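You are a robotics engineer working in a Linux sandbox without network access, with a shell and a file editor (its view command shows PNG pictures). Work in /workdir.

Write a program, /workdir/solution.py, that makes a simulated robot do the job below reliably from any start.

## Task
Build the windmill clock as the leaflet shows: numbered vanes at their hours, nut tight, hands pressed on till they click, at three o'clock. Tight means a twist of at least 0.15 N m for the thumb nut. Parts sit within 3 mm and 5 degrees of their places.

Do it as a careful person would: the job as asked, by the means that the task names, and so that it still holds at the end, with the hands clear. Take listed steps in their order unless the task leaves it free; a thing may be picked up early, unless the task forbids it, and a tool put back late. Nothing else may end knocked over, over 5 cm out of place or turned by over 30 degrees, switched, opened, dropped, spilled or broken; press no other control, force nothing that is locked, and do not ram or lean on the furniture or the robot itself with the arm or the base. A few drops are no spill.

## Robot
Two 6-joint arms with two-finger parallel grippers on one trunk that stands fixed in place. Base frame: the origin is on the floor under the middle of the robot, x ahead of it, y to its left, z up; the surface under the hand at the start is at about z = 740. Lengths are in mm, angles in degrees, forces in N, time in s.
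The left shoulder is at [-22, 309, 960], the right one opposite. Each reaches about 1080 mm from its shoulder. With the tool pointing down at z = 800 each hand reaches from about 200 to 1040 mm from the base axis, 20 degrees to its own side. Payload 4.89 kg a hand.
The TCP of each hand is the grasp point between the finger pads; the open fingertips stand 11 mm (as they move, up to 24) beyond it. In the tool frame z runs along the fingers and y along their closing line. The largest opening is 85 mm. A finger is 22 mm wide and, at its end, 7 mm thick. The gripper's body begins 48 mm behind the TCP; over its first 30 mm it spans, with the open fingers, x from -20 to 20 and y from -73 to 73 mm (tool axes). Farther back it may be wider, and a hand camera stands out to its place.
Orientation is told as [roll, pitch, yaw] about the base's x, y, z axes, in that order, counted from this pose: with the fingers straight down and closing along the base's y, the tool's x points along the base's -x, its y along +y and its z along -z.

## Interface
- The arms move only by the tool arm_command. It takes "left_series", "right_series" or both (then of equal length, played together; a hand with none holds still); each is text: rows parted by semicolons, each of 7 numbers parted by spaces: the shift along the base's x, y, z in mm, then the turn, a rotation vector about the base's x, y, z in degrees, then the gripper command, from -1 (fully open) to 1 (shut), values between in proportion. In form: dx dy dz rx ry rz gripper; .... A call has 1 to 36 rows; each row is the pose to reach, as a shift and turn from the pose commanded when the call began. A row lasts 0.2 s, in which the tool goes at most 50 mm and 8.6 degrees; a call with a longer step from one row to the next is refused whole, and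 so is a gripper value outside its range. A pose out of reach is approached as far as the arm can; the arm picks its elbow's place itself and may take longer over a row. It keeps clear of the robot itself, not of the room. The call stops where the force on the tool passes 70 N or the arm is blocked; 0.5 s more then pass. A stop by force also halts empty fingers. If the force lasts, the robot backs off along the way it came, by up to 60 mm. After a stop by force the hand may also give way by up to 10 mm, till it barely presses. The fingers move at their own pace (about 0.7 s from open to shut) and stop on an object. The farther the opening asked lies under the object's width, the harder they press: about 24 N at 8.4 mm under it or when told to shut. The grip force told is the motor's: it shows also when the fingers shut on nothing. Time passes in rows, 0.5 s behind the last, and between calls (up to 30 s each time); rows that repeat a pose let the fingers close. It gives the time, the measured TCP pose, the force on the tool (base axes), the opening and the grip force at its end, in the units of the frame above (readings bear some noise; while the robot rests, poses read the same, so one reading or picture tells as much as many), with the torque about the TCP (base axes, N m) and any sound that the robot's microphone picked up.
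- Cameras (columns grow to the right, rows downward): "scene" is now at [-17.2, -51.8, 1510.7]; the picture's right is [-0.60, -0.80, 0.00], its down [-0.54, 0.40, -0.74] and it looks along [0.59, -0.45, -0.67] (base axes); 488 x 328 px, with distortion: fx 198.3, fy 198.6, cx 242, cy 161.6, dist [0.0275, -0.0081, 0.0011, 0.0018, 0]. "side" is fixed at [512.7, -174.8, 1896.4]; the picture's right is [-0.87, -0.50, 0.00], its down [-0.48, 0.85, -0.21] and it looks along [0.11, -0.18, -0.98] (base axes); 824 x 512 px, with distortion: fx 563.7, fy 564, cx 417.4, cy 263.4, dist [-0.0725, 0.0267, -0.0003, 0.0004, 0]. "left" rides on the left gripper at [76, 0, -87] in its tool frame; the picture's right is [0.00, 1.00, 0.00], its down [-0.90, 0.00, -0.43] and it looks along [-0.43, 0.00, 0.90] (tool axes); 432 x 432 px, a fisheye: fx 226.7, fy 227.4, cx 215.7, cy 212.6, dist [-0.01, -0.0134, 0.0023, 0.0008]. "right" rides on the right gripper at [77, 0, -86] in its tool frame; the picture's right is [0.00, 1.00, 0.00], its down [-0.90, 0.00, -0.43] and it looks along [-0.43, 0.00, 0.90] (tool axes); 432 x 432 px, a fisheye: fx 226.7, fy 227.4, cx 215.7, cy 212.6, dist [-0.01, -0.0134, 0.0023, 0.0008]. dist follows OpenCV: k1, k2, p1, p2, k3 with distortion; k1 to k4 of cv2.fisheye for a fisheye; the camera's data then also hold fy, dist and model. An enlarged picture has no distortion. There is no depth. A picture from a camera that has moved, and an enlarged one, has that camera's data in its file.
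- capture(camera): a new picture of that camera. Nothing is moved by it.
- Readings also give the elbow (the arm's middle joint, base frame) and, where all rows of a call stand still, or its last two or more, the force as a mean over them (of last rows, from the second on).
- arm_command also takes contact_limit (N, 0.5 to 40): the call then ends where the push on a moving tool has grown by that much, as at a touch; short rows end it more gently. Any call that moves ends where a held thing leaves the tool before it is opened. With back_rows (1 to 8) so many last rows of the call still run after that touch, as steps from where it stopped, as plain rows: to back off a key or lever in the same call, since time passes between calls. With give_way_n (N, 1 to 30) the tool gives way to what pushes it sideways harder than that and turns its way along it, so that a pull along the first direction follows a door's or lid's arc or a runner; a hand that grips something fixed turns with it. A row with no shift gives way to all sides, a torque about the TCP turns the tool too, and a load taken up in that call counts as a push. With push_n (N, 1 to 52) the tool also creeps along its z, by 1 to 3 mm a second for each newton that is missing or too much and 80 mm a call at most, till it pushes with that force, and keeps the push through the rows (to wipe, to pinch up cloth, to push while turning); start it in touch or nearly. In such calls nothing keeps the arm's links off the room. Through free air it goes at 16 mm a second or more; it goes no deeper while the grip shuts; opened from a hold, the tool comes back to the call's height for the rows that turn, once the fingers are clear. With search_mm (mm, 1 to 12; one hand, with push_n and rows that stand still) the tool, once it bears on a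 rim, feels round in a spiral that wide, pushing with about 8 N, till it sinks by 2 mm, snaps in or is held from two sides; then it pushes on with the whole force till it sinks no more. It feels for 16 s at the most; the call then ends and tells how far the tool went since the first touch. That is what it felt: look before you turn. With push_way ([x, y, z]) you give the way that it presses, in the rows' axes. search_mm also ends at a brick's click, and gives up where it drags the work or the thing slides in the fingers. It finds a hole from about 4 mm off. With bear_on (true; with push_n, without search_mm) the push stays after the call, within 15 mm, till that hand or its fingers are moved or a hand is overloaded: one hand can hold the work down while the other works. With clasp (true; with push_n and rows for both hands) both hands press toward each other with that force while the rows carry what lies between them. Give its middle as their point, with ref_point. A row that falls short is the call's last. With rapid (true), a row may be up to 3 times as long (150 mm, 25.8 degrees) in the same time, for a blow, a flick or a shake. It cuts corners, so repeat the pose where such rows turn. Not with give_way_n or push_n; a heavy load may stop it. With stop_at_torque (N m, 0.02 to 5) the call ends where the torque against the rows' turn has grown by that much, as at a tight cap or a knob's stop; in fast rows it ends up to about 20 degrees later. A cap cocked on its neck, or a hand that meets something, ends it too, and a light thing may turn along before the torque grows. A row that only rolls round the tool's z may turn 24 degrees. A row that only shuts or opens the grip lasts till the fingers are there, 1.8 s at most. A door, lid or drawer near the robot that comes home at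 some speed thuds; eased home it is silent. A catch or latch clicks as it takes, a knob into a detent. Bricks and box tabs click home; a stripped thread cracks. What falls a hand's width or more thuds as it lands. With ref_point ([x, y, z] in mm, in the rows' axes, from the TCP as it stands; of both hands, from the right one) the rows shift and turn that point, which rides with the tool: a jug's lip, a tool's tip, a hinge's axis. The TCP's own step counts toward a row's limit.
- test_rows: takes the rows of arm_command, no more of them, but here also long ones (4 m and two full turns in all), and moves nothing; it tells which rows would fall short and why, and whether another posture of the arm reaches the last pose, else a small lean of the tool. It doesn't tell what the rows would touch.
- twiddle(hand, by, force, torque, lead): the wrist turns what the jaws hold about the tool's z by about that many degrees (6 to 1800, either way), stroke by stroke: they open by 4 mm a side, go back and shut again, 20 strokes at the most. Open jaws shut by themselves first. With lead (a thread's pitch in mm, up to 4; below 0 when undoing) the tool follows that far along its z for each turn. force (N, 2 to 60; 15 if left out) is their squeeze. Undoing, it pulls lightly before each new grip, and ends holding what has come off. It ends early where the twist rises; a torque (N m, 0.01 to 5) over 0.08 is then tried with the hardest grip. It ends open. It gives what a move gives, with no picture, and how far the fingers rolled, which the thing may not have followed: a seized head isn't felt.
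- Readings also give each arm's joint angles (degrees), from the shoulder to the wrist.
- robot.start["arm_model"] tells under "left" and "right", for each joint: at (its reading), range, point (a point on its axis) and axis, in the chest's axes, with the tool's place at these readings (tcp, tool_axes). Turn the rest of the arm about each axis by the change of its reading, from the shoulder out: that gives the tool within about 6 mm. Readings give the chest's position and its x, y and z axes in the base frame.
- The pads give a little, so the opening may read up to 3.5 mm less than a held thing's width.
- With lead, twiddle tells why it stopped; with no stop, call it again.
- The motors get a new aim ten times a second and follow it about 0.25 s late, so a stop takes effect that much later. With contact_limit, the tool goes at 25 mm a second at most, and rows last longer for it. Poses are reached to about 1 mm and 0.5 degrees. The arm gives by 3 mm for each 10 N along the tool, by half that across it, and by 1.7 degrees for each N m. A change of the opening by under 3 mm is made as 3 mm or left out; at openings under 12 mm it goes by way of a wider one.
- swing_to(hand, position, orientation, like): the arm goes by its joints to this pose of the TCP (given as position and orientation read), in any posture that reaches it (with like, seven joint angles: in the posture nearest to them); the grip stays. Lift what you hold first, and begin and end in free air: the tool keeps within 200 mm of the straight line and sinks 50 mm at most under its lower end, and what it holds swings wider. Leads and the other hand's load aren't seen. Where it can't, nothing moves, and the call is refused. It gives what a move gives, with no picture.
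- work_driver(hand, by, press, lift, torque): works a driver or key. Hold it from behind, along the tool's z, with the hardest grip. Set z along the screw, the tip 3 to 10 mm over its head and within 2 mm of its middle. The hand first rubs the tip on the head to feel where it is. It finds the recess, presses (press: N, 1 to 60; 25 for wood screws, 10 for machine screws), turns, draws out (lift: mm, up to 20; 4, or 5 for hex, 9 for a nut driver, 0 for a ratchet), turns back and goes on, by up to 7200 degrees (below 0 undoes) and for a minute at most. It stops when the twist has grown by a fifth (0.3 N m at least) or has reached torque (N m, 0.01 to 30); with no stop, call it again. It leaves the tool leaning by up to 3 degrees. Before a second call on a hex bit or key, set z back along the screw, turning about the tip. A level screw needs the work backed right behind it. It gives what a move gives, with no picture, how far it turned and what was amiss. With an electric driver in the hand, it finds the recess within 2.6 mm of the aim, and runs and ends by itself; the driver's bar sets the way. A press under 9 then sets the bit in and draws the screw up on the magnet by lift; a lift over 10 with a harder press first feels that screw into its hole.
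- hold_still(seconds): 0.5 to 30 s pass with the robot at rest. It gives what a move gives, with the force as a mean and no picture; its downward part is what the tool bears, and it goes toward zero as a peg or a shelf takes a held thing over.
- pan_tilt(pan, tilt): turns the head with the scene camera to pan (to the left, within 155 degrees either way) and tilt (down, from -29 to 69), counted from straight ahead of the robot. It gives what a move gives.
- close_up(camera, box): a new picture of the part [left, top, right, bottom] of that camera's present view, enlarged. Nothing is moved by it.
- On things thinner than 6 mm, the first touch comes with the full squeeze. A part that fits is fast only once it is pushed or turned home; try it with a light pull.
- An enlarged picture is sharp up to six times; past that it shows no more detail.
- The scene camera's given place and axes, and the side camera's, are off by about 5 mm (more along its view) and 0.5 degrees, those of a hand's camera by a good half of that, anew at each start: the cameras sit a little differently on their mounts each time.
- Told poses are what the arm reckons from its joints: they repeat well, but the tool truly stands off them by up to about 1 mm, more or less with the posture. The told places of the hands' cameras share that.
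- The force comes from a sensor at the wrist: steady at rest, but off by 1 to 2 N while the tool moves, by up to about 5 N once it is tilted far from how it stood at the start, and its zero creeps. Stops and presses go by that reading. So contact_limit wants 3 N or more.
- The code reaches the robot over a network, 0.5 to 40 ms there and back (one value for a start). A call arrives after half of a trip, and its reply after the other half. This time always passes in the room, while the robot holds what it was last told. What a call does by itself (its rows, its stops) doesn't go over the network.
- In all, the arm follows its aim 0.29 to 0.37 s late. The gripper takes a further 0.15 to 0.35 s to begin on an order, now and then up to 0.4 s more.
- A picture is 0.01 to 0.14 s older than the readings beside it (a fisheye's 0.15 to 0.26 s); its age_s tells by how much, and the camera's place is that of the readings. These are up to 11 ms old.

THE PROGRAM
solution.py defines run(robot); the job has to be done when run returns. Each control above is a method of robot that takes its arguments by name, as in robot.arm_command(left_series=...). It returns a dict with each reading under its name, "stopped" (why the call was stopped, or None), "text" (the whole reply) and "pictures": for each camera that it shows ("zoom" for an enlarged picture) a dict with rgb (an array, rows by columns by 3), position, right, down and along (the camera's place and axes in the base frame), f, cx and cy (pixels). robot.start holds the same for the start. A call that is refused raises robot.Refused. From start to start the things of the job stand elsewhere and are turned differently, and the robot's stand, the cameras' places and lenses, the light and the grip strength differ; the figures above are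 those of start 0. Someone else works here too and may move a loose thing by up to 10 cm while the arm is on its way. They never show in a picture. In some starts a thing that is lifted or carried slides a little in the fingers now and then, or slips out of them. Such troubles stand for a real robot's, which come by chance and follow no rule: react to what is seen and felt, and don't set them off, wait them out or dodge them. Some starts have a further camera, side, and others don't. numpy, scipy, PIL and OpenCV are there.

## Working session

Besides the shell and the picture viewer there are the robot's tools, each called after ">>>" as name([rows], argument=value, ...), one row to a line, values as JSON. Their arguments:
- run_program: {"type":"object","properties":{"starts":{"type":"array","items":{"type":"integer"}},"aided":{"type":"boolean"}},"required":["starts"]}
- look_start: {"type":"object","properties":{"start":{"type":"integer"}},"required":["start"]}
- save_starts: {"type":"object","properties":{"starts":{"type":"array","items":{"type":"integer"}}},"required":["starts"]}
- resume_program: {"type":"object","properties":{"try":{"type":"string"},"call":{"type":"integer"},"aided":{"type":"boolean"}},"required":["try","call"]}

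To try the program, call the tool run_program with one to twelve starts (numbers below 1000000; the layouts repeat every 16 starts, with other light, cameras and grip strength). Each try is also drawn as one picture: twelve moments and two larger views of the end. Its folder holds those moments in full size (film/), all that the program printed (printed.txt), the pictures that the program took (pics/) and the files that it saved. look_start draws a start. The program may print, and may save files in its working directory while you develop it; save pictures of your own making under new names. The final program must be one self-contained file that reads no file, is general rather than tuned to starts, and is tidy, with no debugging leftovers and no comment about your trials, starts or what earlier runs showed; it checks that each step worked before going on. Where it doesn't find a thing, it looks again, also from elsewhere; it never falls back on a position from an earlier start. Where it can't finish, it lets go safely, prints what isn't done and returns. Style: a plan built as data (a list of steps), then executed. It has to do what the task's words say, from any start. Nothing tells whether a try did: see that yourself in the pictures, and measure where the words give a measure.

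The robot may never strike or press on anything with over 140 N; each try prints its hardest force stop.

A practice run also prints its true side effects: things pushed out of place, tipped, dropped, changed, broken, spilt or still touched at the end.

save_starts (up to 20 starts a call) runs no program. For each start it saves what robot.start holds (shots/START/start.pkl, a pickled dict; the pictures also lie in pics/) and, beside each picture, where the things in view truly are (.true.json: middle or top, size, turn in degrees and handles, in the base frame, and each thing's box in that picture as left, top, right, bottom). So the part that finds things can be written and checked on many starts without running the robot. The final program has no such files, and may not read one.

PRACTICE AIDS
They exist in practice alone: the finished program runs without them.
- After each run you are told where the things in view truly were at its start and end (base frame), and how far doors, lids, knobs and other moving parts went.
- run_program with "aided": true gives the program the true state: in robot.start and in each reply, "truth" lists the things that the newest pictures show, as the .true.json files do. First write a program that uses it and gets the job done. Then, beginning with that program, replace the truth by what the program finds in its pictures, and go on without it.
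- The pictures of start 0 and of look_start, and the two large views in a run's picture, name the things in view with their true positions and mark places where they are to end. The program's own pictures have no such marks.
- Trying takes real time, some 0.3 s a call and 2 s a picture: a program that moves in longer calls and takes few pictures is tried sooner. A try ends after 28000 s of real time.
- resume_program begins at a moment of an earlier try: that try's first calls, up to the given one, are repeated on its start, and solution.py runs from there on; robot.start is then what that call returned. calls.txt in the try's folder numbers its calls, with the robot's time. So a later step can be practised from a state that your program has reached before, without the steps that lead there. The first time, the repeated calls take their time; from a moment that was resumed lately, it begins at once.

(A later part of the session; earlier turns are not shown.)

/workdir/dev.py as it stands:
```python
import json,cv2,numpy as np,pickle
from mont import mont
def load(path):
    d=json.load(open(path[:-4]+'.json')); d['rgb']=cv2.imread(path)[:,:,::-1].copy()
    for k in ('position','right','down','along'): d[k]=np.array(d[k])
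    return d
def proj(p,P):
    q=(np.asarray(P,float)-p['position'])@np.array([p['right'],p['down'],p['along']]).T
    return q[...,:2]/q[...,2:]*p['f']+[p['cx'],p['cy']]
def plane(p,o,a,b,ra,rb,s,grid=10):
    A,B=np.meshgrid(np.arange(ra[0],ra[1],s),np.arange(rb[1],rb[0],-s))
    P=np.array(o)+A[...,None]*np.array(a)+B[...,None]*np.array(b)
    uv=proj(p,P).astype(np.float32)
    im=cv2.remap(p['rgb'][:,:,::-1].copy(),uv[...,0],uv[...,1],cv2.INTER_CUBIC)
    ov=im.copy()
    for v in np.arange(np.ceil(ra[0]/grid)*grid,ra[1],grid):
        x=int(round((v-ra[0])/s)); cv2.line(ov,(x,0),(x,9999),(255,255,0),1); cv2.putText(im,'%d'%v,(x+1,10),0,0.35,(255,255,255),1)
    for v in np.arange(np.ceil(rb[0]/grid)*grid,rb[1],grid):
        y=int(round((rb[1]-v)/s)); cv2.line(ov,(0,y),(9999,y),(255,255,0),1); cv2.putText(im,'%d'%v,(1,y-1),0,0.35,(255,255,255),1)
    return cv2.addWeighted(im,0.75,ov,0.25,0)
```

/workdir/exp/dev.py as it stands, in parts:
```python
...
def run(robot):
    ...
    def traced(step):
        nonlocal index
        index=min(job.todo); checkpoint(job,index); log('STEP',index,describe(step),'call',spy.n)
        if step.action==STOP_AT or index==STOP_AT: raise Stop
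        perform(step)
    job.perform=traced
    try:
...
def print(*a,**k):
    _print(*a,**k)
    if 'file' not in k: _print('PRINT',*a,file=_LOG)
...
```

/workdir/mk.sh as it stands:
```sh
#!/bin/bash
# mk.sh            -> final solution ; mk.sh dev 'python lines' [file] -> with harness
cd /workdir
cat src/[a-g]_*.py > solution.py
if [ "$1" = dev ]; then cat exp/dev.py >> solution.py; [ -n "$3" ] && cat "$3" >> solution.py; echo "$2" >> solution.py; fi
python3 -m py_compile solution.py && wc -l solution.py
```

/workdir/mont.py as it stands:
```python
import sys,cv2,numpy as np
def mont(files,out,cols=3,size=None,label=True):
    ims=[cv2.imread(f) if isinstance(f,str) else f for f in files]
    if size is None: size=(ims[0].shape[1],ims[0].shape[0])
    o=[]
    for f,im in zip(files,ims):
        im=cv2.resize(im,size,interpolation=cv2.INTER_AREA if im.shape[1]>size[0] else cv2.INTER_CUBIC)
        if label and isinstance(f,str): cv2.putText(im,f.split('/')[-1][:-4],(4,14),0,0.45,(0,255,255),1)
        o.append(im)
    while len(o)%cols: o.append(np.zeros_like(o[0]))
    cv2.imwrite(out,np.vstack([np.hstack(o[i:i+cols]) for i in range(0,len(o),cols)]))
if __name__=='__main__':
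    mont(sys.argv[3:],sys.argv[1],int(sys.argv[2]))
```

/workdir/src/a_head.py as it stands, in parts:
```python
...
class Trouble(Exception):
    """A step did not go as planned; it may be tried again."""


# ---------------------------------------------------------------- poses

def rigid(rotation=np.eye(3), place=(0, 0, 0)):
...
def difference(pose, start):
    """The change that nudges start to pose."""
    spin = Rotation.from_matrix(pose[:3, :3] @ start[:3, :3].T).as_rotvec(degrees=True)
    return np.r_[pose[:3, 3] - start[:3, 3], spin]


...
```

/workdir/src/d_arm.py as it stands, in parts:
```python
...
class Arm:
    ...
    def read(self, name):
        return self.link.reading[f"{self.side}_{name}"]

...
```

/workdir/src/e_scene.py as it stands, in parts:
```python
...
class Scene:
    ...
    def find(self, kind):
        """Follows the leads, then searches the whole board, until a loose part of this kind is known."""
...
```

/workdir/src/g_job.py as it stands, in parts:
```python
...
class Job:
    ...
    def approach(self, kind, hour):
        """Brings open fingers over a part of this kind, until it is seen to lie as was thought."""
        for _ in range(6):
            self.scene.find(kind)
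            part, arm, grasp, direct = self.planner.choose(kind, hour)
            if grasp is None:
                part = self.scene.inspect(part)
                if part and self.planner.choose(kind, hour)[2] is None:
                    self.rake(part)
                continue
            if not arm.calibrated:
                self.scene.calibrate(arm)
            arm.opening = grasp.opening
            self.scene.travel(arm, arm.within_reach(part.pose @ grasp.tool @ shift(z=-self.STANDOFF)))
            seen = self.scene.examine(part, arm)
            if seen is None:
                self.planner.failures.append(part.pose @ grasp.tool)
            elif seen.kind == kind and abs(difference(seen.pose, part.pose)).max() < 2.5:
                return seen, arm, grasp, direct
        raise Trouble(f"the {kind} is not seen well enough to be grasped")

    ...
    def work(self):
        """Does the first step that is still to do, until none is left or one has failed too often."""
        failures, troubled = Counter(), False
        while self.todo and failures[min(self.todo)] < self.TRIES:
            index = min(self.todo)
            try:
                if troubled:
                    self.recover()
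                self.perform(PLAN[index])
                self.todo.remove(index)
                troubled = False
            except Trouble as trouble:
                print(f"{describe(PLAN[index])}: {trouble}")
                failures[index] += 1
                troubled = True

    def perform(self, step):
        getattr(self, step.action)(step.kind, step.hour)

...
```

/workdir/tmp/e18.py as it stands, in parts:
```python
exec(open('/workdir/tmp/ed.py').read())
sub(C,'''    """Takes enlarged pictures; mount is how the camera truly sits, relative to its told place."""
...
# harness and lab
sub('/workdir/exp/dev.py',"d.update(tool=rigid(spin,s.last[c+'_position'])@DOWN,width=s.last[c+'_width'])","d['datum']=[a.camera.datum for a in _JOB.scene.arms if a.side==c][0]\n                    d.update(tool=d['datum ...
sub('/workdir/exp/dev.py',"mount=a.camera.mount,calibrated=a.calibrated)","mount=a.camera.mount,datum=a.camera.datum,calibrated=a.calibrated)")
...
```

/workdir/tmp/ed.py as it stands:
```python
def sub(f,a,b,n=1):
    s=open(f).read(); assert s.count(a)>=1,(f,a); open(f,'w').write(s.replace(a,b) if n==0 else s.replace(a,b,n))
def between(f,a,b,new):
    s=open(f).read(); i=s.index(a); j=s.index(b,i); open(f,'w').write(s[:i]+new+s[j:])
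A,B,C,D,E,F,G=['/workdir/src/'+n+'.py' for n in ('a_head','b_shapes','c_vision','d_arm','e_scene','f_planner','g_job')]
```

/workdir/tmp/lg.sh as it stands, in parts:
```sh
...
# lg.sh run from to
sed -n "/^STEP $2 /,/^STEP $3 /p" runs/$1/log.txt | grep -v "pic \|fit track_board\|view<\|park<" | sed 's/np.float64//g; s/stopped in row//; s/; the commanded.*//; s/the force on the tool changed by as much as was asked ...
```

>>> run_program(starts=[191,176,192,193,195,197,199,202,203,205,206,207])

```text
start 191: the program ran to its end; ended at 758 s after 460 calls; force stops 0; side effects: none; picture: runs/049_start191/film.png
truly, at the start (base frame, mm): plain vane middle [750.0, -230.0, 753.0], turned -90.0 degrees; plain vane middle [750.0, 200.0, 753.0], turned -90.0 degrees; number three vane middle [910.0, 266.0, 754.0], turned 90.0 degrees; plain vane middle [750.0, -362.0, 753.0], turned -90.0 degrees; plain vane middle [750.0, 266.0, 753.0], turned 90.0 degrees; number six vane middle [750.0, -296.0, 754.0], turned 90.0 degrees; plain vane middle [724.0, 434.0, 753.0], turned -137.0 degrees; plain vane middle [910.0, 200.0, 753.0], turned -90.0 degrees; number nine vane middle [750.0, 332.0, 754.0], turned -90.0 degrees; plain vane middle [910.0, 332.0, 753.0], turned -90.0 degrees; plain vane middle [957.0, 457.0, 751.0], turned -133.0 degrees; hub cover middle [920.0, -265.0, 757.0], turned -90.0 degrees; thumb nut middle [800.0, -463.0, 754.0], turned 1.0 degrees; hour hand middle [888.0, -365.0, 754.0], turned 0.0 degrees; minute hand middle [925.0, -446.0, 754.0], turned 113.0 degrees; clock frame middle [852.0, -15.0, 787.0], turned -90.0 degrees
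truly, at the end (base frame, mm): plain vane middle [914.0, -59.0, 773.0], turned -120.0 degrees; plain vane middle [788.0, -93.0, 773.0], turned 151.0 degrees; number three vane middle [834.0, -105.0, 774.0], turned -180.0 degrees; plain vane middle [880.0, -92.0, 773.0], turned -150.0 degrees; plain vane middle [754.0, 33.0, 773.0], turned 60.0 degrees; number six vane middle [742.0, -13.0, 774.0], turned 90.0 degrees; plain vane middle [880.0, 67.0, 773.0], turned -30.0 degrees; plain vane middle [754.0, -59.0, 773.0], turned 120.0 degrees; number nine vane middle [834.0, 79.0, 774.0], turned 0.0 degrees; plain vane middle [787.0, 67.0, 773.0], turned 31.0 degrees; plain vane middle [914.0, 34.0, 773.0], turned -60.0 degrees; hub cover middle [834.0, -13.0, 786.0], turned -65.0 degrees; thumb nut middle [834.0, -13.0, 799.0], turned -21.0 degrees; hour hand middle [834.0, -45.0, 811.0], turned -90.0 degrees; minute hand middle [884.0, -13.0, 822.0], turned -89.0 degrees
The nut is tight: it bore 0.28 N m.
reached step 22 of 22 calls 460 t 758.0 real 1590

start 176: the program ran to its end; ended at 852 s after 527 calls; force stops 0; side effects: none; picture: runs/049_start176/film.png
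truly, at the start (base frame, mm): plain vane middle [439.0, -551.0, 753.0], turned -135.0 degrees; plain vane middle [743.0, -247.0, 753.0], turned -135.0 degrees; number three vane middle [902.0, -314.0, 754.0], turned 45.0 degrees; plain vane middle [345.0, -645.0, 753.0], turned -135.0 degrees; plain vane middle [789.0, -201.0, 753.0], turned 45.0 degrees; number six vane middle [392.0, -598.0, 754.0], turned 45.0 degrees; plain vane middle [934.0, -92.0, 753.0], turned 149.0 degrees; plain vane middle [856.0, -360.0, 753.0], turned -135.0 degrees; number nine vane middle [836.0, -154.0, 754.0], turned -135.0 degrees; plain vane middle [949.0, -267.0, 753.0], turned -135.0 degrees; plain vane middle [1027.0, -177.0, 749.0], turned -135.0 degrees; hub cover middle [562.0, -712.0, 757.0], turned 20.0 degrees; thumb nut middle [311.0, -713.0, 754.0], turned 162.0 degrees; hour hand middle [440.0, -744.0, 754.0], turned -45.0 degrees; minute hand middle [351.0, -794.0, 754.0], turned 93.0 degrees
truly, at the end (base frame, mm): plain vane middle [673.0, -548.0, 773.0], turned -167.0 degrees; plain vane middle [563.0, -478.0, 773.0], turned 102.0 degrees; number three vane middle [585.0, -520.0, 774.0], turned 133.0 degrees; plain vane middle [681.0, -369.0, 773.0], turned -17.0 degrees; plain vane middle [565.0, -430.0, 773.0], turned 72.0 degrees; number six vane middle [591.0, -389.0, 774.0], turned 43.0 degrees; plain vane middle [743.0, -437.0, 773.0], turned -77.0 degrees; plain vane middle [626.0, -545.0, 773.0], turned 163.0 degrees; number nine vane middle [721.0, -395.0, 774.0], turned -47.0 degrees; plain vane middle [633.0, -367.0, 773.0], turned 13.0 degrees; plain vane middle [741.0, -485.0, 773.0], turned -107.0 degrees; hub cover middle [653.0, -457.0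, 786.0], turned 1.0 degrees; thumb nut middle [653.0, -457.0, 799.0], turned 142.0 degrees; hour hand middle [629.0, -479.0, 811.0], turned -137.0 degrees; minute hand middle [687.0, -494.0, 822.0], turned -137.0 degrees; clock frame middle [665.0, -470.0, 787.0], turned -137.0 degrees
set vane (VI at 6): the VI slipped out of the fingers
The nut is tight: it bore 0.26 N m.
reached step 22 of 22 calls 527 t 852.4 real 1813

start 192: the program ran to its end; ended at 899 s after 536 calls; force stops 0; side effects: none; picture: runs/049_start192/film.png
truly, at the start (base frame, mm): plain vane middle [439.0, -551.0, 753.0], turned -135.0 degrees; plain vane middle [743.0, -247.0, 753.0], turned -135.0 degrees; number three vane middle [902.0, -314.0, 754.0], turned 45.0 degrees; plain vane middle [345.0, -645.0, 753.0], turned -135.0 degrees; plain vane middle [789.0, -201.0, 753.0], turned 45.0 degrees; number six vane middle [392.0, -598.0, 754.0], turned 45.0 degrees; plain vane middle [934.0, -92.0, 753.0], turned 149.0 degrees; plain vane middle [856.0, -360.0, 753.0], turned -135.0 degrees; number nine vane middle [836.0, -154.0, 754.0], turned -135.0 degrees; plain vane middle [949.0, -267.0, 753.0], turned -135.0 degrees; plain vane middle [1027.0, -177.0, 749.0], turned -135.0 degrees; hub cover middle [562.0, -712.0, 757.0], turned 20.0 degrees; thumb nut middle [311.0, -713.0, 754.0], turned 162.0 degrees; hour hand middle [440.0, -744.0, 754.0], turned -45.0 degrees; minute hand middle [351.0, -794.0, 754.0], turned 93.0 degrees; clock frame middle [663.0, -471.0, 787.0], turned -135.0 degrees
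truly, at the end (base frame, mm): plain vane middle [675.0, -548.0, 773.0], turned -165.0 degrees; plain vane middle [563.0, -482.0, 773.0], turned 105.0 degrees; number three vane middle [586.0, -524.0, 774.0], turned 135.0 degrees; plain vane middle [677.0, -370.0, 773.0], turned -15.0 degrees; plain vane middle [563.0, -435.0, 773.0], turned 75.0 degrees; number six vane middle [587.0, -394.0, 774.0], turned 45.0 degrees; plain vane middle [741.0, -436.0, 773.0], turned -75.0 degrees; plain vane middle [628.0, -548.0, 773.0], turned 166.0 degrees; number nine vane middle [717.0, -394.0, 774.0], turned -45.0 degrees; plain vane middle [629.0, -370.0, 773.0], turned 15.0 degrees; plain vane middle [740.0, -484.0, 773.0], turned -105.0 degrees; hub cover middle [652.0, -459.0, 786.0], turned 14.0 degrees; thumb nut middle [652.0, -459.0, 799.0], turned 145.0 degrees; hour hand middle [629.0, -482.0, 811.0], turned -135.0 degrees; minute hand middle [687.0, -495.0, 822.0], turned -135.0 degrees; clock frame middle [664.0, -471.0, 787.0], turned -135.0 degrees
set vane (IX at 9): the fingers did not get hold of the IX
set vane (plain at 11): the plain is not seen well enough to be grasped
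The nut is tight: it bore 0.27 N m.
reached step 22 of 22 calls 536 t 899.2 real 1835

start 193: the program ran to its end; ended at 823 s after 492 calls; force stops 0; side effects: none; picture: runs/049_start193/film.png
truly, at the start (base frame, mm): plain vane middle [750.0, -230.0, 753.0], turned -90.0 degrees; plain vane middle [750.0, 200.0, 753.0], turned -90.0 degrees; number three vane middle [910.0, 266.0, 754.0], turned 90.0 degrees; plain vane middle [750.0, -362.0, 753.0], turned -90.0 degrees; plain vane middle [750.0, 266.0, 753.0], turned 90.0 degrees; number six vane middle [750.0, -296.0, 754.0], turned 90.0 degrees; plain vane middle [721.0, 425.0, 753.0], turned -110.0 degrees; plain vane middle [910.0, 200.0, 753.0], turned -90.0 degrees; number nine vane middle [750.0, 332.0, 754.0], turned -90.0 degrees; plain vane middle [910.0, 332.0, 753.0], turned -90.0 degrees; plain vane middle [888.0, 433.0, 753.0], turned 113.0 degrees; hub cover middle [939.0, -259.0, 757.0], turned 12.0 degrees; thumb nut middle [783.0, -476.0, 750.0], turned -110.0 degrees; hour hand middle [888.0, -365.0, 754.0], turned 0.0 degrees; minute hand middle [905.0, -420.0, 754.0], turned -90.0 degrees
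truly, at the end (base frame, mm): plain vane middle [915.0, -63.0, 773.0], turned -120.0 degrees; plain vane middle [789.0, -96.0, 773.0], turned 150.0 degrees; number three vane middle [835.0, -108.0, 774.0], turned 180.0 degrees; plain vane middle [881.0, -96.0, 773.0], turned -150.0 degrees; plain vane middle [756.0, 30.0, 773.0], turned 60.0 degrees; number six vane middle [743.0, -16.0, 774.0], turned 90.0 degrees; plain vane middle [916.0, 29.0, 773.0], turned -60.0 degrees; plain vane middle [756.0, -62.0, 773.0], turned 120.0 degrees; number nine vane middle [836.0, 76.0, 774.0], turned 0.0 degrees; plain vane middle [790.0, 63.0, 773.0], turned 30.0 degrees; plain vane middle [882.0, 63.0, 773.0], turned -30.0 degrees; hub cover middle [836.0, -16.0, 786.0], turned 7.0 degrees; thumb nut middle [836.0, -17.0, 799.0], turned 7.0 degrees; hour hand middle [836.0, -49.0, 811.0], turned -90.0 degrees; minute hand middle [885.0, -17.0, 822.0], turned -90.0 degrees
The nut is tight: it bore 0.25 N m.
reached step 22 of 22 calls 492 t 823.4 real 1816

start 195: the program ran to its end; ended at 840 s after 550 calls; force stops 0; side effects: none; picture: runs/049_start195/film.png
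truly, at the start (base frame, mm): plain vane middle [750.0, -230.0, 753.0], turned -90.0 degrees; plain vane middle [750.0, 200.0, 753.0], turned -90.0 degrees; number three vane middle [910.0, 266.0, 754.0], turned 90.0 degrees; plain vane middle [750.0, -362.0, 753.0], turned -90.0 degrees; plain vane middle [750.0, 266.0, 753.0], turned 90.0 degrees; number six vane middle [750.0, -296.0, 754.0], turned 90.0 degrees; plain vane middle [738.0, 439.0, 753.0], turned -123.0 degrees; plain vane middle [910.0, 200.0, 753.0], turned -90.0 degrees; number nine vane middle [750.0, 332.0, 754.0], turned -90.0 degrees; plain vane middle [910.0, 332.0, 753.0], turned -90.0 degrees; plain vane middle [910.0, 398.0, 753.0], turned 90.0 degrees; hub cover middle [920.0, -265.0, 757.0], turned -90.0 degrees; thumb nut middle [745.0, -430.0, 754.0], turned -90.0 degrees; hour hand middle [888.0, -365.0, 754.0], turned 0.0 degrees; minute hand middle [904.0, -449.0, 754.0], turned -91.0 degrees
truly, at the end (base frame, mm): plain vane middle [915.0, -63.0, 773.0], turned -121.0 degrees; plain vane middle [789.0, -96.0, 773.0], turned 150.0 degrees; number three vane middle [835.0, -108.0, 774.0], turned 180.0 degrees; plain vane middle [881.0, -96.0, 773.0], turned -150.0 degrees; plain vane middle [756.0, 31.0, 773.0], turned 60.0 degrees; number six vane middle [743.0, -15.0, 774.0], turned 89.0 degrees; plain vane middle [916.0, 29.0, 773.0], turned -60.0 degrees; plain vane middle [755.0, -61.0, 773.0], turned 120.0 degrees; number nine vane middle [836.0, 76.0, 774.0], turned 0.0 degrees; plain vane middle [790.0, 64.0, 773.0], turned 30.0 degrees; plain vane middle [882.0, 64.0, 773.0], turned -30.0 degrees; hub cover middle [835.0, -16.0, 786.0], turned -65.0 degrees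; thumb nut middle [835.0, -16.0, 799.0], turned -109.0 degrees; hour hand middle [836.0, -49.0, 811.0], turned -90.0 degrees; minute hand middle [885.0, -16.0, 822.0], turned -91.0 degrees
set vane (plain at 11): the plain slipped out of the fingers
start nut (nut at 12): the nut slipped out of the fingers
The nut is tight: it bore 0.26 N m.
reached step 22 of 22 calls 550 t 839.7 real 1792

start 197: the program ran to its end; ended at 775 s after 472 calls; force stops 0; side effects: none; picture: runs/049_start197/film.png
truly, at the start (base frame, mm): plain vane middle [750.0, -180.0, 753.0], turned -90.0 degrees; plain vane middle [750.0, 250.0, 753.0], turned -90.0 degrees; number three vane middle [910.0, 316.0, 754.0], turned 90.0 degrees; plain vane middle [750.0, -312.0, 753.0], turned -90.0 degrees; plain vane middle [750.0, 316.0, 753.0], turned 90.0 degrees; number six vane middle [750.0, -246.0, 754.0], turned 90.0 degrees; plain vane middle [689.0, 483.0, 754.0], turned -6.0 degrees; plain vane middle [910.0, 250.0, 753.0], turned -90.0 degrees; number nine vane middle [750.0, 382.0, 754.0], turned -90.0 degrees; plain vane middle [910.0, 382.0, 753.0], turned -90.0 degrees; plain vane middle [910.0, 448.0, 753.0], turned 90.0 degrees; hub cover middle [920.0, -215.0, 757.0], turned -90.0 degrees; thumb nut middle [726.0, -386.0, 754.0], turned -176.0 degrees; hour hand middle [888.0, -315.0, 754.0], turned 0.0 degrees; minute hand middle [834.0, -452.0, 745.0], turned 108.0 degrees; clock frame middle [852.0, 35.0, 787.0], turned -90.0 degrees
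truly, at the end (base frame, mm): plain vane middle [913.0, -12.0, 773.0], turned -120.0 degrees; plain vane middle [879.0, -46.0, 773.0], turned -150.0 degrees; number three vane middle [832.0, -57.0, 774.0], turned 180.0 degrees; plain vane middle [913.0, 80.0, 773.0], turned -61.0 degrees; plain vane middle [753.0, -11.0, 773.0], turned 120.0 degrees; number six vane middle [741.0, 35.0, 774.0], turned 90.0 degrees; plain vane middle [880.0, 114.0, 773.0], turned -30.0 degrees; plain vane middle [786.0, -45.0, 773.0], turned 150.0 degrees; number nine vane middle [834.0, 127.0, 774.0], turned 0.0 degrees; plain vane middle [753.0, 81.0, 773.0], turned 60.0 degrees; plain vane middle [787.0, 114.0, 773.0], turned 30.0 degrees; hub cover middle [833.0, 35.0, 786.0], turned -66.0 degrees; thumb nut middle [833.0, 34.0, 799.0], turned 157.0 degrees; hour hand middle [833.0, 2.0, 811.0], turned -90.0 degrees; minute hand middle [883.0, 35.0, 822.0], turned -90.0 degrees
The nut is tight: it bore 0.26 N m.
reached step 22 of 22 calls 472 t 775.3 real 1601

start 199: the program ran to its end; ended at 813 s after 494 calls; force stops 0; side effects: none; picture: runs/049_start199/film.png
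truly, at the start (base frame, mm): plain vane middle [750.0, -230.0, 753.0], turned -90.0 degrees; plain vane middle [750.0, 200.0, 753.0], turned -90.0 degrees; number three vane middle [910.0, 266.0, 754.0], turned 90.0 degrees; plain vane middle [750.0, -362.0, 753.0], turned -90.0 degrees; plain vane middle [750.0, 266.0, 753.0], turned 90.0 degrees; number six vane middle [750.0, -296.0, 754.0], turned 90.0 degrees; plain vane middle [727.0, 458.0, 751.0], turned 139.0 degrees; plain vane middle [910.0, 200.0, 753.0], turned -90.0 degrees; number nine vane middle [750.0, 332.0, 754.0], turned -90.0 degrees; plain vane middle [910.0, 332.0, 753.0], turned -90.0 degrees; plain vane middle [922.0, 400.0, 753.0], turned 89.0 degrees; hub cover middle [931.0, -476.0, 755.0], turned 41.0 degrees; thumb nut middle [765.0, -495.0, 745.0], turned -94.0 degrees; hour hand middle [888.0, -365.0, 754.0], turned 0.0 degrees; minute hand middle [771.0, -425.0, 754.0], turned 83.0 degrees; clock frame middle [852.0, -15.0, 787.0], turned -90.0 degrees
truly, at the end (base frame, mm): plain vane middle [916.0, -63.0, 773.0], turned -121.0 degrees; plain vane middle [790.0, -96.0, 773.0], turned 150.0 degrees; number three vane middle [836.0, -109.0, 774.0], turned 180.0 degrees; plain vane middle [882.0, -96.0, 773.0], turned -150.0 degrees; plain vane middle [756.0, 30.0, 773.0], turned 60.0 degrees; number six vane middle [744.0, -16.0, 774.0], turned 90.0 degrees; plain vane middle [917.0, 29.0, 773.0], turned -60.0 degrees; plain vane middle [756.0, -63.0, 773.0], turned 120.0 degrees; number nine vane middle [837.0, 76.0, 774.0], turned 0.0 degrees; plain vane middle [790.0, 63.0, 773.0], turned 30.0 degrees; plain vane middle [883.0, 63.0, 773.0], turned -30.0 degrees;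 hub cover middle [836.0, -16.0, 786.0], turned 41.0 degrees; thumb nut middle [836.0, -17.0, 799.0], turned -111.0 degrees; hour hand middle [836.0, -49.0, 811.0], turned -90.0 degrees; minute hand middle [886.0, -17.0, 822.0], turned -91.0 degrees
The nut is tight: it bore 0.26 N m.
reached step 22 of 22 calls 494 t 813.0 real 1739

start 202: the program ran to its end; ended at 789 s after 481 calls; force stops 0; side effects: none; picture: runs/049_start202/film.png
truly, at the start (base frame, mm): plain vane middle [439.0, -551.0, 753.0], turned -135.0 degrees; plain vane middle [743.0, -247.0, 753.0], turned -135.0 degrees; number three vane middle [902.0, -314.0, 754.0], turned 45.0 degrees; plain vane middle [345.0, -645.0, 753.0], turned -135.0 degrees; plain vane middle [789.0, -201.0, 753.0], turned 45.0 degrees; number six vane middle [392.0, -598.0, 754.0], turned 45.0 degrees; plain vane middle [895.0, -58.0, 752.0], turned 64.0 degrees; plain vane middle [856.0, -360.0, 753.0], turned -135.0 degrees; number nine vane middle [836.0, -154.0, 754.0], turned -135.0 degrees; plain vane middle [949.0, -267.0, 753.0], turned -135.0 degrees; plain vane middle [974.0, -144.0, 753.0], turned -40.0 degrees; hub cover middle [534.0, -696.0, 757.0], turned -135.0 degrees; thumb nut middle [251.0, -702.0, 752.0], turned -14.0 degrees; hour hand middle [440.0, -744.0, 754.0], turned -45.0 degrees; minute hand middle [415.0, -781.0, 754.0], turned 45.0 degrees
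truly, at the end (base frame, mm): plain vane middle [673.0, -557.0, 773.0], turned -166.0 degrees; plain vane middle [561.0, -489.0, 773.0], turned 104.0 degrees; number three vane middle [584.0, -530.0, 774.0], turned 134.0 degrees; plain vane middle [677.0, -379.0, 773.0], turned -16.0 degrees; plain vane middle [563.0, -441.0, 773.0], turned 74.0 degrees; number six vane middle [587.0, -400.0, 774.0], turned 44.0 degrees; plain vane middle [741.0, -445.0, 773.0], turned -76.0 degrees; plain vane middle [625.0, -556.0, 773.0], turned 164.0 degrees; number nine vane middle [718.0, -403.0, 774.0], turned -46.0 degrees; plain vane middle [629.0, -377.0, 773.0], turned 14.0 degrees; plain vane middle [740.0, -493.0, 773.0], turned -107.0 degrees; hub cover middle [651.0, -467.0, 786.0], turned -132.0 degrees; thumb nut middle [651.0, -467.0, 799.0], turned 52.0 degrees; hour hand middle [628.0, -490.0, 811.0], turned -135.0 degrees; minute hand middle [686.0, -502.0, 822.0], turned -135.0 degrees; clock frame middle [663.0, -479.0, 787.0], turned -136.0 degrees
The nut is tight: it bore 0.29 N m.
reached step 22 of 22 calls 481 t 788.7 real 1745

start 203: the program ran to its end; ended at 698 s after 440 calls; force stops 0; side effects: none; picture: runs/049_start203/film.png
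truly, at the start (base frame, mm): plain vane middle [700.0, -230.0, 753.0], turned -90.0 degrees; plain vane middle [700.0, 200.0, 753.0], turned -90.0 degrees; number three vane middle [860.0, 266.0, 754.0], turned 90.0 degrees; plain vane middle [700.0, -362.0, 753.0], turned -90.0 degrees; plain vane middle [700.0, 266.0, 753.0], turned 90.0 degrees; number six vane middle [700.0, -296.0, 754.0], turned 90.0 degrees; plain vane middle [680.0, 442.0, 752.0], turned 91.0 degrees; plain vane middle [860.0, 200.0, 753.0], turned -90.0 degrees; number nine vane middle [700.0, 332.0, 754.0], turned -90.0 degrees; plain vane middle [860.0, 332.0, 753.0], turned -90.0 degrees; plain vane middle [952.0, 410.0, 753.0], turned 84.0 degrees; hub cover middle [870.0, -265.0, 757.0], turned -90.0 degrees; thumb nut middle [714.0, -457.0, 754.0], turned 116.0 degrees; hour hand middle [838.0, -365.0, 754.0], turned 0.0 degrees; minute hand middle [849.0, -492.0, 745.0], turned -99.0 degrees; clock frame middle [802.0, -15.0, 787.0], turned -90.0 degrees
truly, at the end (base frame, mm): plain vane middle [864.0, -61.0, 773.0], turned -121.0 degrees; plain vane middle [831.0, -94.0, 773.0], turned -150.0 degrees; number three vane middle [785.0, -106.0, 774.0], turned 180.0 degrees; plain vane middle [738.0, -93.0, 773.0], turned 150.0 degrees; plain vane middle [705.0, -60.0, 773.0], turned 120.0 degrees; number six vane middle [693.0, -14.0, 774.0], turned 90.0 degrees; plain vane middle [865.0, 31.0, 773.0], turned -60.0 degrees; plain vane middle [739.0, 65.0, 773.0], turned 30.0 degrees; number nine vane middle [785.0, 78.0, 774.0], turned 0.0 degrees; plain vane middle [831.0, 65.0, 773.0], turned -30.0 degrees; plain vane middle [705.0, 32.0, 773.0], turned 60.0 degrees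; hub cover middle [785.0, -14.0, 786.0], turned -66.0 degrees; thumb nut middle [785.0, -14.0, 799.0], turned 99.0 degrees; hour hand middle [785.0, -47.0, 811.0], turned -89.0 degrees; minute hand middle [835.0, -15.0, 822.0], turned -91.0 degrees
The nut is tight: it bore 0.29 N m.
reached step 22 of 22 calls 440 t 697.8 real 1510

start 205: the program ran to its end; ended at 885 s after 552 calls; force stops 0; side effects: none; picture: runs/049_start205/film.png
truly, at the start (base frame, mm): plain vane middle [800.0, -180.0, 753.0], turned -90.0 degrees; plain vane middle [800.0, 250.0, 753.0], turned -90.0 degrees; number three vane middle [960.0, 316.0, 754.0], turned 90.0 degrees; plain vane middle [800.0, -312.0, 753.0], turned -90.0 degrees; plain vane middle [800.0, 316.0, 753.0], turned 90.0 degrees; number six vane middle [800.0, -246.0, 754.0], turned 90.0 degrees; plain vane middle [786.0, 482.0, 753.0], turned -87.0 degrees; plain vane middle [960.0, 250.0, 753.0], turned -90.0 degrees; number nine vane middle [800.0, 382.0, 754.0], turned -90.0 degrees; plain vane middle [960.0, 382.0, 753.0], turned -90.0 degrees; plain vane middle [960.0, 448.0, 753.0], turned 90.0 degrees; hub cover middle [959.0, -215.0, 757.0], turned -89.0 degrees; thumb nut middle [812.0, -401.0, 754.0], turned 47.0 degrees; hour hand middle [938.0, -315.0, 754.0], turned 0.0 degrees; minute hand middle [965.0, -434.0, 754.0], turned 151.0 degrees
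truly, at the end (base frame, mm): plain vane middle [929.0, -44.0, 773.0], turned -150.0 degrees; plain vane middle [963.0, -10.0, 773.0], turned -120.0 degrees; number three vane middle [883.0, -56.0, 774.0], turned -180.0 degrees; plain vane middle [838.0, -44.0, 773.0], turned 150.0 degrees; plain vane middle [804.0, -10.0, 773.0], turned 120.0 degrees; number six vane middle [792.0, 36.0, 774.0], turned 90.0 degrees; plain vane middle [837.0, 116.0, 773.0], turned 30.0 degrees; plain vane middle [930.0, 116.0, 773.0], turned -30.0 degrees; number nine vane middle [884.0, 128.0, 774.0], turned 0.0 degrees; plain vane middle [964.0, 82.0, 773.0], turned -60.0 degrees; plain vane middle [804.0, 82.0, 773.0], turned 60.0 degrees; hub cover middle [884.0, 37.0, 786.0], turned -95.0 degrees; thumb nut middle [883.0, 36.0, 799.0], turned 39.0 degrees; hour hand middle [884.0, 4.0, 811.0], turned -90.0 degrees; minute hand middle [933.0, 36.0, 822.0], turned -90.0 degrees; door middle [100.0, -622.0, 999.0], turned to 0.0 degrees (shut 0.0, open 100.0)
truly, parts that move: door turns from 0 (shut) to 100 (open) degrees: 0 at the start, 0 to 0 on the way, 0 at the end
set vane (plain at 8): the plain slipped out of the fingers
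set vane (plain at 10): the plain slipped out of the fingers
start nut (nut at 12): the nut slipped out of the fingers
The nut is tight: it bore 0.29 N m.
reached step 22 of 22 calls 552 t 884.6 real 1788

start 206: the program ran to its end; ended at 883 s after 514 calls; force stops 0; side effects: none; picture: runs/049_start206/film.png
truly, at the start (base frame, mm): plain vane middle [800.0, -230.0, 753.0], turned -90.0 degrees; plain vane middle [800.0, 200.0, 753.0], turned -90.0 degrees; number three vane middle [960.0, 266.0, 754.0], turned 90.0 degrees; plain vane middle [800.0, -362.0, 753.0], turned -90.0 degrees; plain vane middle [800.0, 266.0, 753.0], turned 90.0 degrees; number six vane middle [800.0, -296.0, 754.0], turned 90.0 degrees; plain vane middle [788.0, 443.0, 752.0], turned 122.0 degrees; plain vane middle [960.0, 200.0, 753.0], turned -90.0 degrees; number nine vane middle [800.0, 332.0, 754.0], turned -90.0 degrees; plain vane middle [960.0, 332.0, 753.0], turned -90.0 degrees; plain vane middle [959.0, 438.0, 753.0], turned 105.0 degrees; hub cover middle [970.0, -265.0, 757.0], turned -90.0 degrees; thumb nut middle [789.0, -451.0, 754.0], turned -30.0 degrees; hour hand middle [938.0, -365.0, 754.0], turned 0.0 degrees; minute hand middle [884.0, -417.0, 754.0], turned 94.0 degrees
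truly, at the end (base frame, mm): plain vane middle [930.0, -94.0, 773.0], turned -150.0 degrees; plain vane middle [838.0, -95.0, 773.0], turned 151.0 degrees; number three vane middle [884.0, -106.0, 774.0], turned -180.0 degrees; plain vane middle [964.0, -60.0, 773.0], turned -119.0 degrees; plain vane middle [804.0, -62.0, 773.0], turned 121.0 degrees; number six vane middle [791.0, -15.0, 774.0], turned 90.0 degrees; plain vane middle [836.0, 64.0, 773.0], turned 31.0 degrees; plain vane middle [929.0, 65.0, 773.0], turned -29.0 degrees; number nine vane middle [882.0, 77.0, 774.0], turned 1.0 degrees; plain vane middle [963.0, 32.0, 773.0], turned -59.0 degrees; plain vane middle [803.0, 30.0, 773.0], turned 60.0 degrees; hub cover middle [884.0, -15.0, 786.0], turned -95.0 degrees; thumb nut middle [883.0, -15.0, 799.0], turned -52.0 degrees; hour hand middle [884.0, -47.0, 811.0], turned -89.0 degrees; minute hand middle [933.0, -14.0, 822.0], turned -89.0 degrees
set vane (VI at 6): the VI slipped out of the fingers
set vane (VI at 6): the fingers did not get hold of the VI
The nut is tight: it bore 0.31 N m.
reached step 22 of 22 calls 514 t 882.7 real 1834

start 207: the program ran to its end; ended at 752 s after 453 calls; force stops 0; side effects: none; picture: runs/049_start207/film.png
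truly, at the start (base frame, mm): plain vane middle [750.0, -230.0, 753.0], turned -90.0 degrees; plain vane middle [750.0, 200.0, 753.0], turned -90.0 degrees; number three vane middle [910.0, 266.0, 754.0], turned 90.0 degrees; plain vane middle [750.0, -362.0, 753.0], turned -90.0 degrees; plain vane middle [750.0, 266.0, 753.0], turned 90.0 degrees; number six vane middle [750.0, -296.0, 754.0], turned 90.0 degrees; plain vane middle [724.0, 434.0, 753.0], turned -137.0 degrees; plain vane middle [910.0, 200.0, 753.0], turned -90.0 degrees; number nine vane middle [750.0, 332.0, 754.0], turned -90.0 degrees; plain vane middle [910.0, 332.0, 753.0], turned -90.0 degrees; plain vane middle [957.0, 457.0, 751.0], turned -133.0 degrees; hub cover middle [920.0, -265.0, 757.0], turned -90.0 degrees; thumb nut middle [800.0, -463.0, 754.0], turned 1.0 degrees; hour hand middle [888.0, -365.0, 754.0], turned 0.0 degrees; minute hand middle [925.0, -446.0, 754.0], turned 113.0 degrees; clock frame middle [852.0, -15.0, 787.0], turned -90.0 degrees
truly, at the end (base frame, mm): plain vane middle [914.0, -61.0, 773.0], turned -120.0 degrees; plain vane middle [788.0, -94.0, 773.0], turned 150.0 degrees; number three vane middle [834.0, -106.0, 774.0], turned -180.0 degrees; plain vane middle [880.0, -94.0, 773.0], turned -150.0 degrees; plain vane middle [755.0, 32.0, 773.0], turned 60.0 degrees; number six vane middle [742.0, -14.0, 774.0], turned 90.0 degrees; plain vane middle [881.0, 65.0, 773.0], turned -30.0 degrees; plain vane middle [754.0, -60.0, 773.0], turned 120.0 degrees; number nine vane middle [834.0, 78.0, 774.0], turned 0.0 degrees; plain vane middle [788.0, 66.0, 773.0], turned 30.0 degrees; plain vane middle [914.0, 32.0, 773.0], turned -60.0 degrees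; hub cover middle [834.0, -15.0, 786.0], turned -65.0 degrees; thumb nut middle [834.0, -14.0, 799.0], turned -20.0 degrees; hour hand middle [834.0, -47.0, 811.0], turned -90.0 degrees; minute hand middle [884.0, -14.0, 822.0], turned -90.0 degrees
The nut is tight: it bore 0.29 N m.
reached step 22 of 22 calls 453 t 752.5 real 1589
```

```bash
cd /workdir; f(){ grep -v "pic \|fit \|view<\|park<" runs/$1/log.txt | grep -B$3 -A$4 "$2" | sed 's/np.float64//g; s/stopped in row//; s/; the commanded.*//; s/the force on the tool changed by as much as was asked//; s/ cpu .*//' | cut -c1-230; }; f 049_start192 "did not get hold" 9 8; echo; f 049_start192 "not seen well" 26 14; echo; f 049_start206 "did not get hold" 12 14; grep -h "== calibrate" runs/049*/log.txt | sed 's/.*right/r/; s/.*left/l/; s/cpu.*//' | tr '\n' ' '
```

```text
  == examine ('IX', '[835.9 -153.2 749.0 | yaw -44.9 lean 0.0]', (0.8), '(-0.4 -0.4 -4.4 -8.7 2.3 -0.5)')
  == choose (('IX', 9), '[835.9 -153.2 749.0 | yaw -44.9 lean 0.0]', 'right', '[15.0 0.0 23.7 | yaw 180.0 lean 0.0]', 0.0, 40, 56, np.True_)
#68 t133/328 arm_ r approach<take  (846.0 -163.8 818.4) (-0.1 0.3 -45.1) w 55.7 F (-0.6 -0.5 0.1) Mz 0.03  
  == examine ('IX', '[836.0 -153.4 749.0 | yaw -45.0 lean 0.0]', (0.96), '(0.1 -0.2 0.0 -0.0 0.0 -0.1)')
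#71 t135/331 arm_ r take<bring  (845.8 -164.0 797.4) (-0.1 0.2 -45.1) w 55.7 F (-0.5 -0.1 0.7) Mz 0.02  
#72 t137/333 arm_ r take<bring {'contact_limit': 7} (846.0 -164.2 773.1) (-0.1 0.3 -45.1) w 55.7 F (0.0 -0.2 0.3) Mz 0.0  
#73 t139/336 arm_ r set_opening<take  (846.1 -164.2 773.3) (-0.1 0.3 -45.1) w 30.4 F (-0.2 -0.2 0.5) Mz 0.0  
#74 t140/338 arm_ r set_opening<take  (846.1 -164.2 773.3) (-0.1 0.3 -45.1) w 56.0 F (-0.2 -0.2 0.3) Mz 0.0  
#75 t141/339 arm_ r take<bring  (846.4 -164.2 818.7) (0.0 0.3 -45.1) w 56.0 F (-0.8 -0.2 -0.1) Mz -0.02  
PRINT set vane (IX at 9): the fingers did not get hold of the IX
  == find_wheel [650.4 -459.0 749.0 | yaw -44.9 lean 0.0]
  == is_seated (('III', 3), np.True_)
  == is_seated (('VI', 6), np.True_)
  == amiss []
STEP 4 set vane (IX at 9) call 83
  == survey (((-25.55326801802548), (347.1379462252207), 0), [('plain', '[789.5 -200.0 749.0 | yaw 135.0 lean 0.0]', (0.95)), ('plain', '[345.6 -644.0 749.0 | yaw -45.0 lean 0.0]', (0.95)), ('plain', '[949.3 -266.5 749.0 | yaw -45
  == choose (('IX', 9), '[858.3 -174.8 749.0 | yaw -43.4 lean 0.0]', 'right', '[15.0 0.0 23.7 | yaw 180.0 lean 0.0]', 0.0, 40, 56, np.True_)
#90 t182/423 arm_ r approach<take  (868.8 -185.2 818.3) (0.1 0.2 -43.5) w 56.0 F (0.0 -0.5 0.5) Mz 0.02  

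  == survey (((19.946043709689558), (350.0), 0), [('minute hand', '[400.9 -790.9 749.0 | yaw -177.3 lean 0.0]', (0.9)), ('nut', '[310.9 -712.7 749.0 | yaw -48.0 lean 0.0]', (0.83)), ('hour hand', '[417.5 -720.2 749.0 | yaw -44.8 l
  == choose None
  == examine ('plain', '[1015.7 -153.7 742.9 | yaw -53.1 lean 12.9]', (0.87), '(-0.5 0.1 -0.5 -0.6 0.4 -0.3)')
  == choose None
  == raking ('right', '[1065.5 -215.0 766.5 | yaw 45.0 lean 42.0]', '(-88.4 88.4 0.0)')
#232 t412/778 arm_ r rake<approach  (1051.9 -229.5 790.0) (-0.5 41.9 -135.2) w 0.0 F (-0.4 -3.5 0.6) Mz 0.18  
#233 t415/781 arm_ r rake<approach {'contact_limit': 5} (1065.2 -214.8 767.3) (-0.5 41.9 -135.2) w 0.0 F (-0.5 -3.7 0.6) Mz 0.21  
#234 t420/794 arm_ r rake<approach {'contact_limit': 5} (977.2 -126.4 767.4) (-0.5 41.9 -135.2) w 0.0 F (-0.1 -4.0 0.3) Mz 0.24  
#235 t422/795 arm_ r rake<approach  (960.5 -142.7 793.7) (-0.3 42.2 -135.1) w 0.0 F (-0.3 -3.2 -0.1) Mz 0.17  
  == survey (((12.633607424072055), (350.0), 0), [('plain', '[950.0 -61.3 740.0 | yaw -55.3 lean 0.0]', (0.92)), ('minute hand', '[400.9 -790.9 749.0 | yaw -177.3 lean 0.0]', (0.9)), ('nut', '[310.9 -712.7 749.0 | yaw -48.0 lean 0
  == choose (('plain', 11), '[950.0 -61.3 740.0 | yaw -55.3 lean 0.0]', 'left', '[-47.7 1.7 26.8 | yaw 6.6 lean 48.3]', 96.65, 23, 35, np.False_)
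  == find_wheel [654.3 -459.2 749.0 | yaw -44.6 lean 0.0]
   text: left hand out of reach, approached as far as the arm can: row 9 (row 9: the arm would meet the other arm; short by 2.0 mm and 4.0 degrees)
  == calibrate ('[650.8 -458.5 749.0 | yaw -44.5 lean 0.0]', '(2.1 -0.5 2.2 -0.0 0.4 -0.1)', 'left', 'datum -0.3')
#262 t476/885 arm_ l approach<take  (790.6 -163.6 876.8) (-42.6 4.5 35.2) w 35.1 F (0.9 0.0 3.0) Mz -0.07  
#263 t480/889 arm_ l approach<take  (907.5 8.3 797.3) (8.8 47.7 131.4) w 35.1 F (2.3 0.5 3.8) Mz -0.22  
  == examine ('plain', '[949.1 -61.3 740.4 | yaw -55.3 lean 2.8]', (0.76), '(-1.0 -0.0 0.5 -1.2 2.5 0.1)')
  == choose (('plain', 11), '[949.1 -61.3 740.4 | yaw -55.3 lean 2.8]', 'left', '[-38.5 0.0 25.5 | yaw -0.0 lean 48.0]', 63.4, 26, 42, np.False_)
#266 t483/895 arm_ l approach<take  (910.6 -1.0 796.8) (4.3 47.5 128.1) w 42.4 F (2.5 1.0 2.8) Mz -0.28  
  == examine ('plain', '[949.3 -61.3 740.0 | yaw -55.2 lean 0.0]', (0.79), '(0.2 -0.0 -0.5 1.2 -2.5 0.0)')
  == choose (('plain', 11), '[949.3 -61.3 740.0 | yaw -55.2 lean 0.0]', 'left', '[-47.7 1.7 26.8 | yaw 6.6 lean 48.3]', 96.65, 23, 35, np.False_)
#269 t487/900 arm_ l approach<take  (907.2 7.9 797.0) (9.1 47.6 131.7) w 35.1 F (1.6 0.1 3.5) Mz -0.15  
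  == examine ('plain', '[949.0 -61.1 740.4 | yaw -55.3 lean 2.8]', (0.76), '(-0.3 0.2 0.4 -1.1 2.5 -0.0)')
  == choose (('plain', 11), '[949.0 -61.1 740.4 | yaw -55.3 lean 2.8]', 'left', '[-38.5 0.0 25.5 | yaw -0.0 lean 48.0]', 63.4, 26, 42, np.False_)
#272 t491/905 arm_ l approach<take  (910.5 -1.0 796.5) (4.4 47.4 128.3) w 42.4 F (2.1 0.2 3.2) Mz -0.19  
  == examine ('plain', '[949.4 -60.9 740.0 | yaw -55.2 lean 0.0]', (0.79), '(0.4 0.2 -0.4 1.1 -2.5 0.0)')
PRINT set vane (plain at 11): the plain is not seen well enough to be grasped
  == find_wheel [651.2 -458.3 749.0 | yaw -44.8 lean 0.0]
  == is_seated (('III', 3), np.True_)
  == is_seated (('VI', 6), np.True_)
  == is_seated (('IX', 9), np.True_)
  == is_seated (('plain', 1), np.True_)
  == is_seated (('plain', 2), np.True_)
  == is_seated (('plain', 4), np.True_)
  == is_seated (('plain', 5), np.True_)
  == is_seated (('plain', 7), np.True_)
  == is_seated (('plain', 8), np.True_)
  == is_seated (('plain', 10), np.True_)
  == amiss []
STEP 12 set vane (plain at 11) call 291
  == choose (('plain', 11), '[949.4 -60.9 740.0 | yaw -55.2 lean 0.0]', 'left', '[-47.7 1.7 26.8 | yaw 6.6 lean 48.3]', 96.65, 23, 35, np.False_)

#105 t206/425 arm_ r rake<approach  (718.7 -225.4 805.3) (0.2 0.1 -30.0) w 0.0 F (-0.3 -0.4 -0.1) Mz 0.01  
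#106 t208/431 arm_ r rake<approach {'contact_limit': 5} (718.4 -225.4 775.2) (0.2 0.1 -30.0) w 0.0 F (0.0 -0.7 -0.3) Mz 0.01  
#107 t212/441 arm_ r rake<approach {'contact_limit': 5} (779.3 -260.4 775.3) (0.1 0.1 -30.0) w 0.0 F (-0.3 -0.2 -0.1) Mz 0.01  
#108 t213/443 arm_ r rake<approach  (779.6 -260.4 810.6) (0.1 0.1 -30.0) w 0.0 F (-0.3 -0.6 -0.6) Mz 0.0  
  == survey (((-29.254171320550743), (-250.0291301627999), 0), [('IX', '[800.3 332.2 749.0 | yaw 0.1 lean 0.0]', (0.98)), ('plain', '[960.3 200.6 749.0 | yaw 0.0 lean 0.0]', (0.94)), ('plain', '[800.4 200.6 749.0 | yaw 0.0 lean 0.
  == choose (('VI', 6), '[843.6 -301.2 749.0 | yaw 171.2 lean 0.0]', 'right', '[15.0 -0.0 23.7 | yaw -0.0 lean 0.0]', 0.0, 40, 56, np.True_)
#115 t241/504 arm_ r approach<take  (828.2 -298.6 819.0) (0.2 -0.1 -8.8) w 56.5 F (-0.2 -0.4 0.0) Mz 0.01  
  == examine ('VI', '[842.7 -300.6 749.0 | yaw 171.2 lean 0.0]', (0.85), '(-0.9 0.5 -0.0 0.0 0.0 0.0)')
#118 t244/508 arm_ r take<bring  (827.3 -298.5 798.1) (0.2 -0.2 -8.8) w 56.5 F (-0.2 -0.3 0.1) Mz 0.02  
#119 t246/511 arm_ r take<bring {'contact_limit': 7} (827.5 -298.1 778.9) (0.1 -0.2 -8.8) w 56.5 F (-0.3 -0.2 0.8) Mz 0.02  STOP  6 (right hand): 
#120 t246/514 arm_ r set_opening<take  (827.5 -298.2 779.0) (0.2 -0.2 -8.8) w 56.5 F (0.1 -0.1 0.7) Mz 0.02  
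#121 t248/516 arm_ r take<bring  (827.9 -298.7 818.3) (0.2 -0.2 -8.8) w 56.5 F (-0.3 -0.5 -0.6) Mz 0.02  
PRINT set vane (VI at 6): the fingers did not get hold of the VI
  == find_wheel [809.6 -12.5 749.0 | yaw 0.2 lean 0.0]
  == is_seated (('III', 3), np.True_)
  == amiss []
STEP 3 set vane (VI at 6) call 128
  == survey (((-12.825513079166011), (-285.3881461429764), 0), [('IX', '[800.3 332.2 749.0 | yaw 0.1 lean 0.0]', (0.98)), ('VI', '[843.8 -301.3 749.0 | yaw 171.2 lean 0.0]', (0.95)), ('plain', '[960.3 200.6 749.0 | yaw 0.0 lean 0.
  == choose (('VI', 6), '[843.8 -301.3 749.0 | yaw 171.2 lean 0.0]', 'right', '[-12.0 -0.0 24.6 | yaw -0.0 lean 0.0]', 6.75, 32, 48, np.True_)
#135 t279/567 arm_ r approach<take  (855.5 -303.3 818.8) (0.4 -0.3 -9.0) w 48.3 F (-0.2 -1.1 -0.1) Mz 0.03  
  == examine ('VI', '[843.2 -300.7 747.9 | yaw 171.2 lean 0.8]', (0.88), '(-0.6 0.7 -1.1 -0.8 -0.2 0.0)')
#138 t282/571 arm_ r take<bring  (854.2 -302.0 797.3) (-0.7 -0.6 -9.0) w 48.3 F (-0.2 -0.9 0.2) Mz 0.02  
#139 t284/573 arm_ r take<bring {'contact_limit': 7} (855.1 -301.8 772.7) (-0.7 -0.6 -9.0) w 48.3 F (-0.5 -0.3 0.5) Mz 0.01  
#140 t286/577 arm_ r set_opening<take  (854.6 -302.0 773.7) (-0.6 -0.6 -9.0) w 31.5 F (-0.6 -0.1 1.9) Mz 0.0  
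#141 t290/582 arm_ r carry<bring  (728.8 -13.3 812.3) (0.4 -0.7 -0.1) w 31.5 F (-0.8 -0.8 0.1) Mz 0.0  
#144 t294/589 arm_ r settle<set_vane {'contact_limit': 9} (728.6 -14.3 794.0) (0.3 -0.6 -0.6) w 31.5 F (-0.9 -0.6 2.7) Mz 0.01  
  == settle -0.8
r', 'datum -0.6')  r', 'datum -1.6')  l', 'datum 0.2')  r', 'datum -0.7')  l', 'datum -0.3')  r', 'datum 0.2')  l', 'datum -0.9')  r', 'datum 0.7')  l', 'datum 0.2')  r', 'datum -0.9')  l', 'datum -1.2')  r', 'datum 0.7')  l', 'datum 0.3')  r', 'datum -1.1')  r', 'datum -0.4')  l', 'datum 0.2')  r', 'datum -0.9')  l', 'datum -1.5')  r', 'datum -1.2')  l', 'datum 0.2')  r', 'datum -0.5')  l', 'datum -0.9')  
```

```bash
cd /workdir; cat > tmp/e19.py <<'E'
exec(open('/workdir/tmp/ed.py').read())
sub(G,'''        for _ in range(6):
            self.scene.find(kind)
''','''        for leeway in (2.5, 2.5, 2.5, 3.5, 4.5, 5.5):
            self.scene.find(kind)
''')
sub(G,'abs(difference(seen.pose, part.pose)).max() < 2.5:','abs(difference(seen.pose, part.pose)).max() < leeway:')
sub(A,'''    """A step did not go as planned; it may be tried again."""
''','''    """A step did not go as planned; it may be tried again."""


SETBACKS = (Trouble, ValueError, LookupError, ArithmeticError)     # a fit to a poor picture may fail, too
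''')
sub(G,'''            except Trouble as trouble:
                print(f"{describe''','''            except SETBACKS as trouble:
                print(f"{describe''')
sub(G,'''            except Trouble as trouble:
                print(f"withdrawing''','''            except SETBACKS as trouble:
                print(f"withdrawing''')
sub('/workdir/exp/dev.py',"        perform(step)\n","        try: perform(step)\n        except (ValueError,LookupError,ArithmeticError): print('EXC',_tb.format_exc()[-600:]); raise\n")
E
python3 tmp/e19.py && ./mk.sh dev ''
```

```text
1945 solution.py
```

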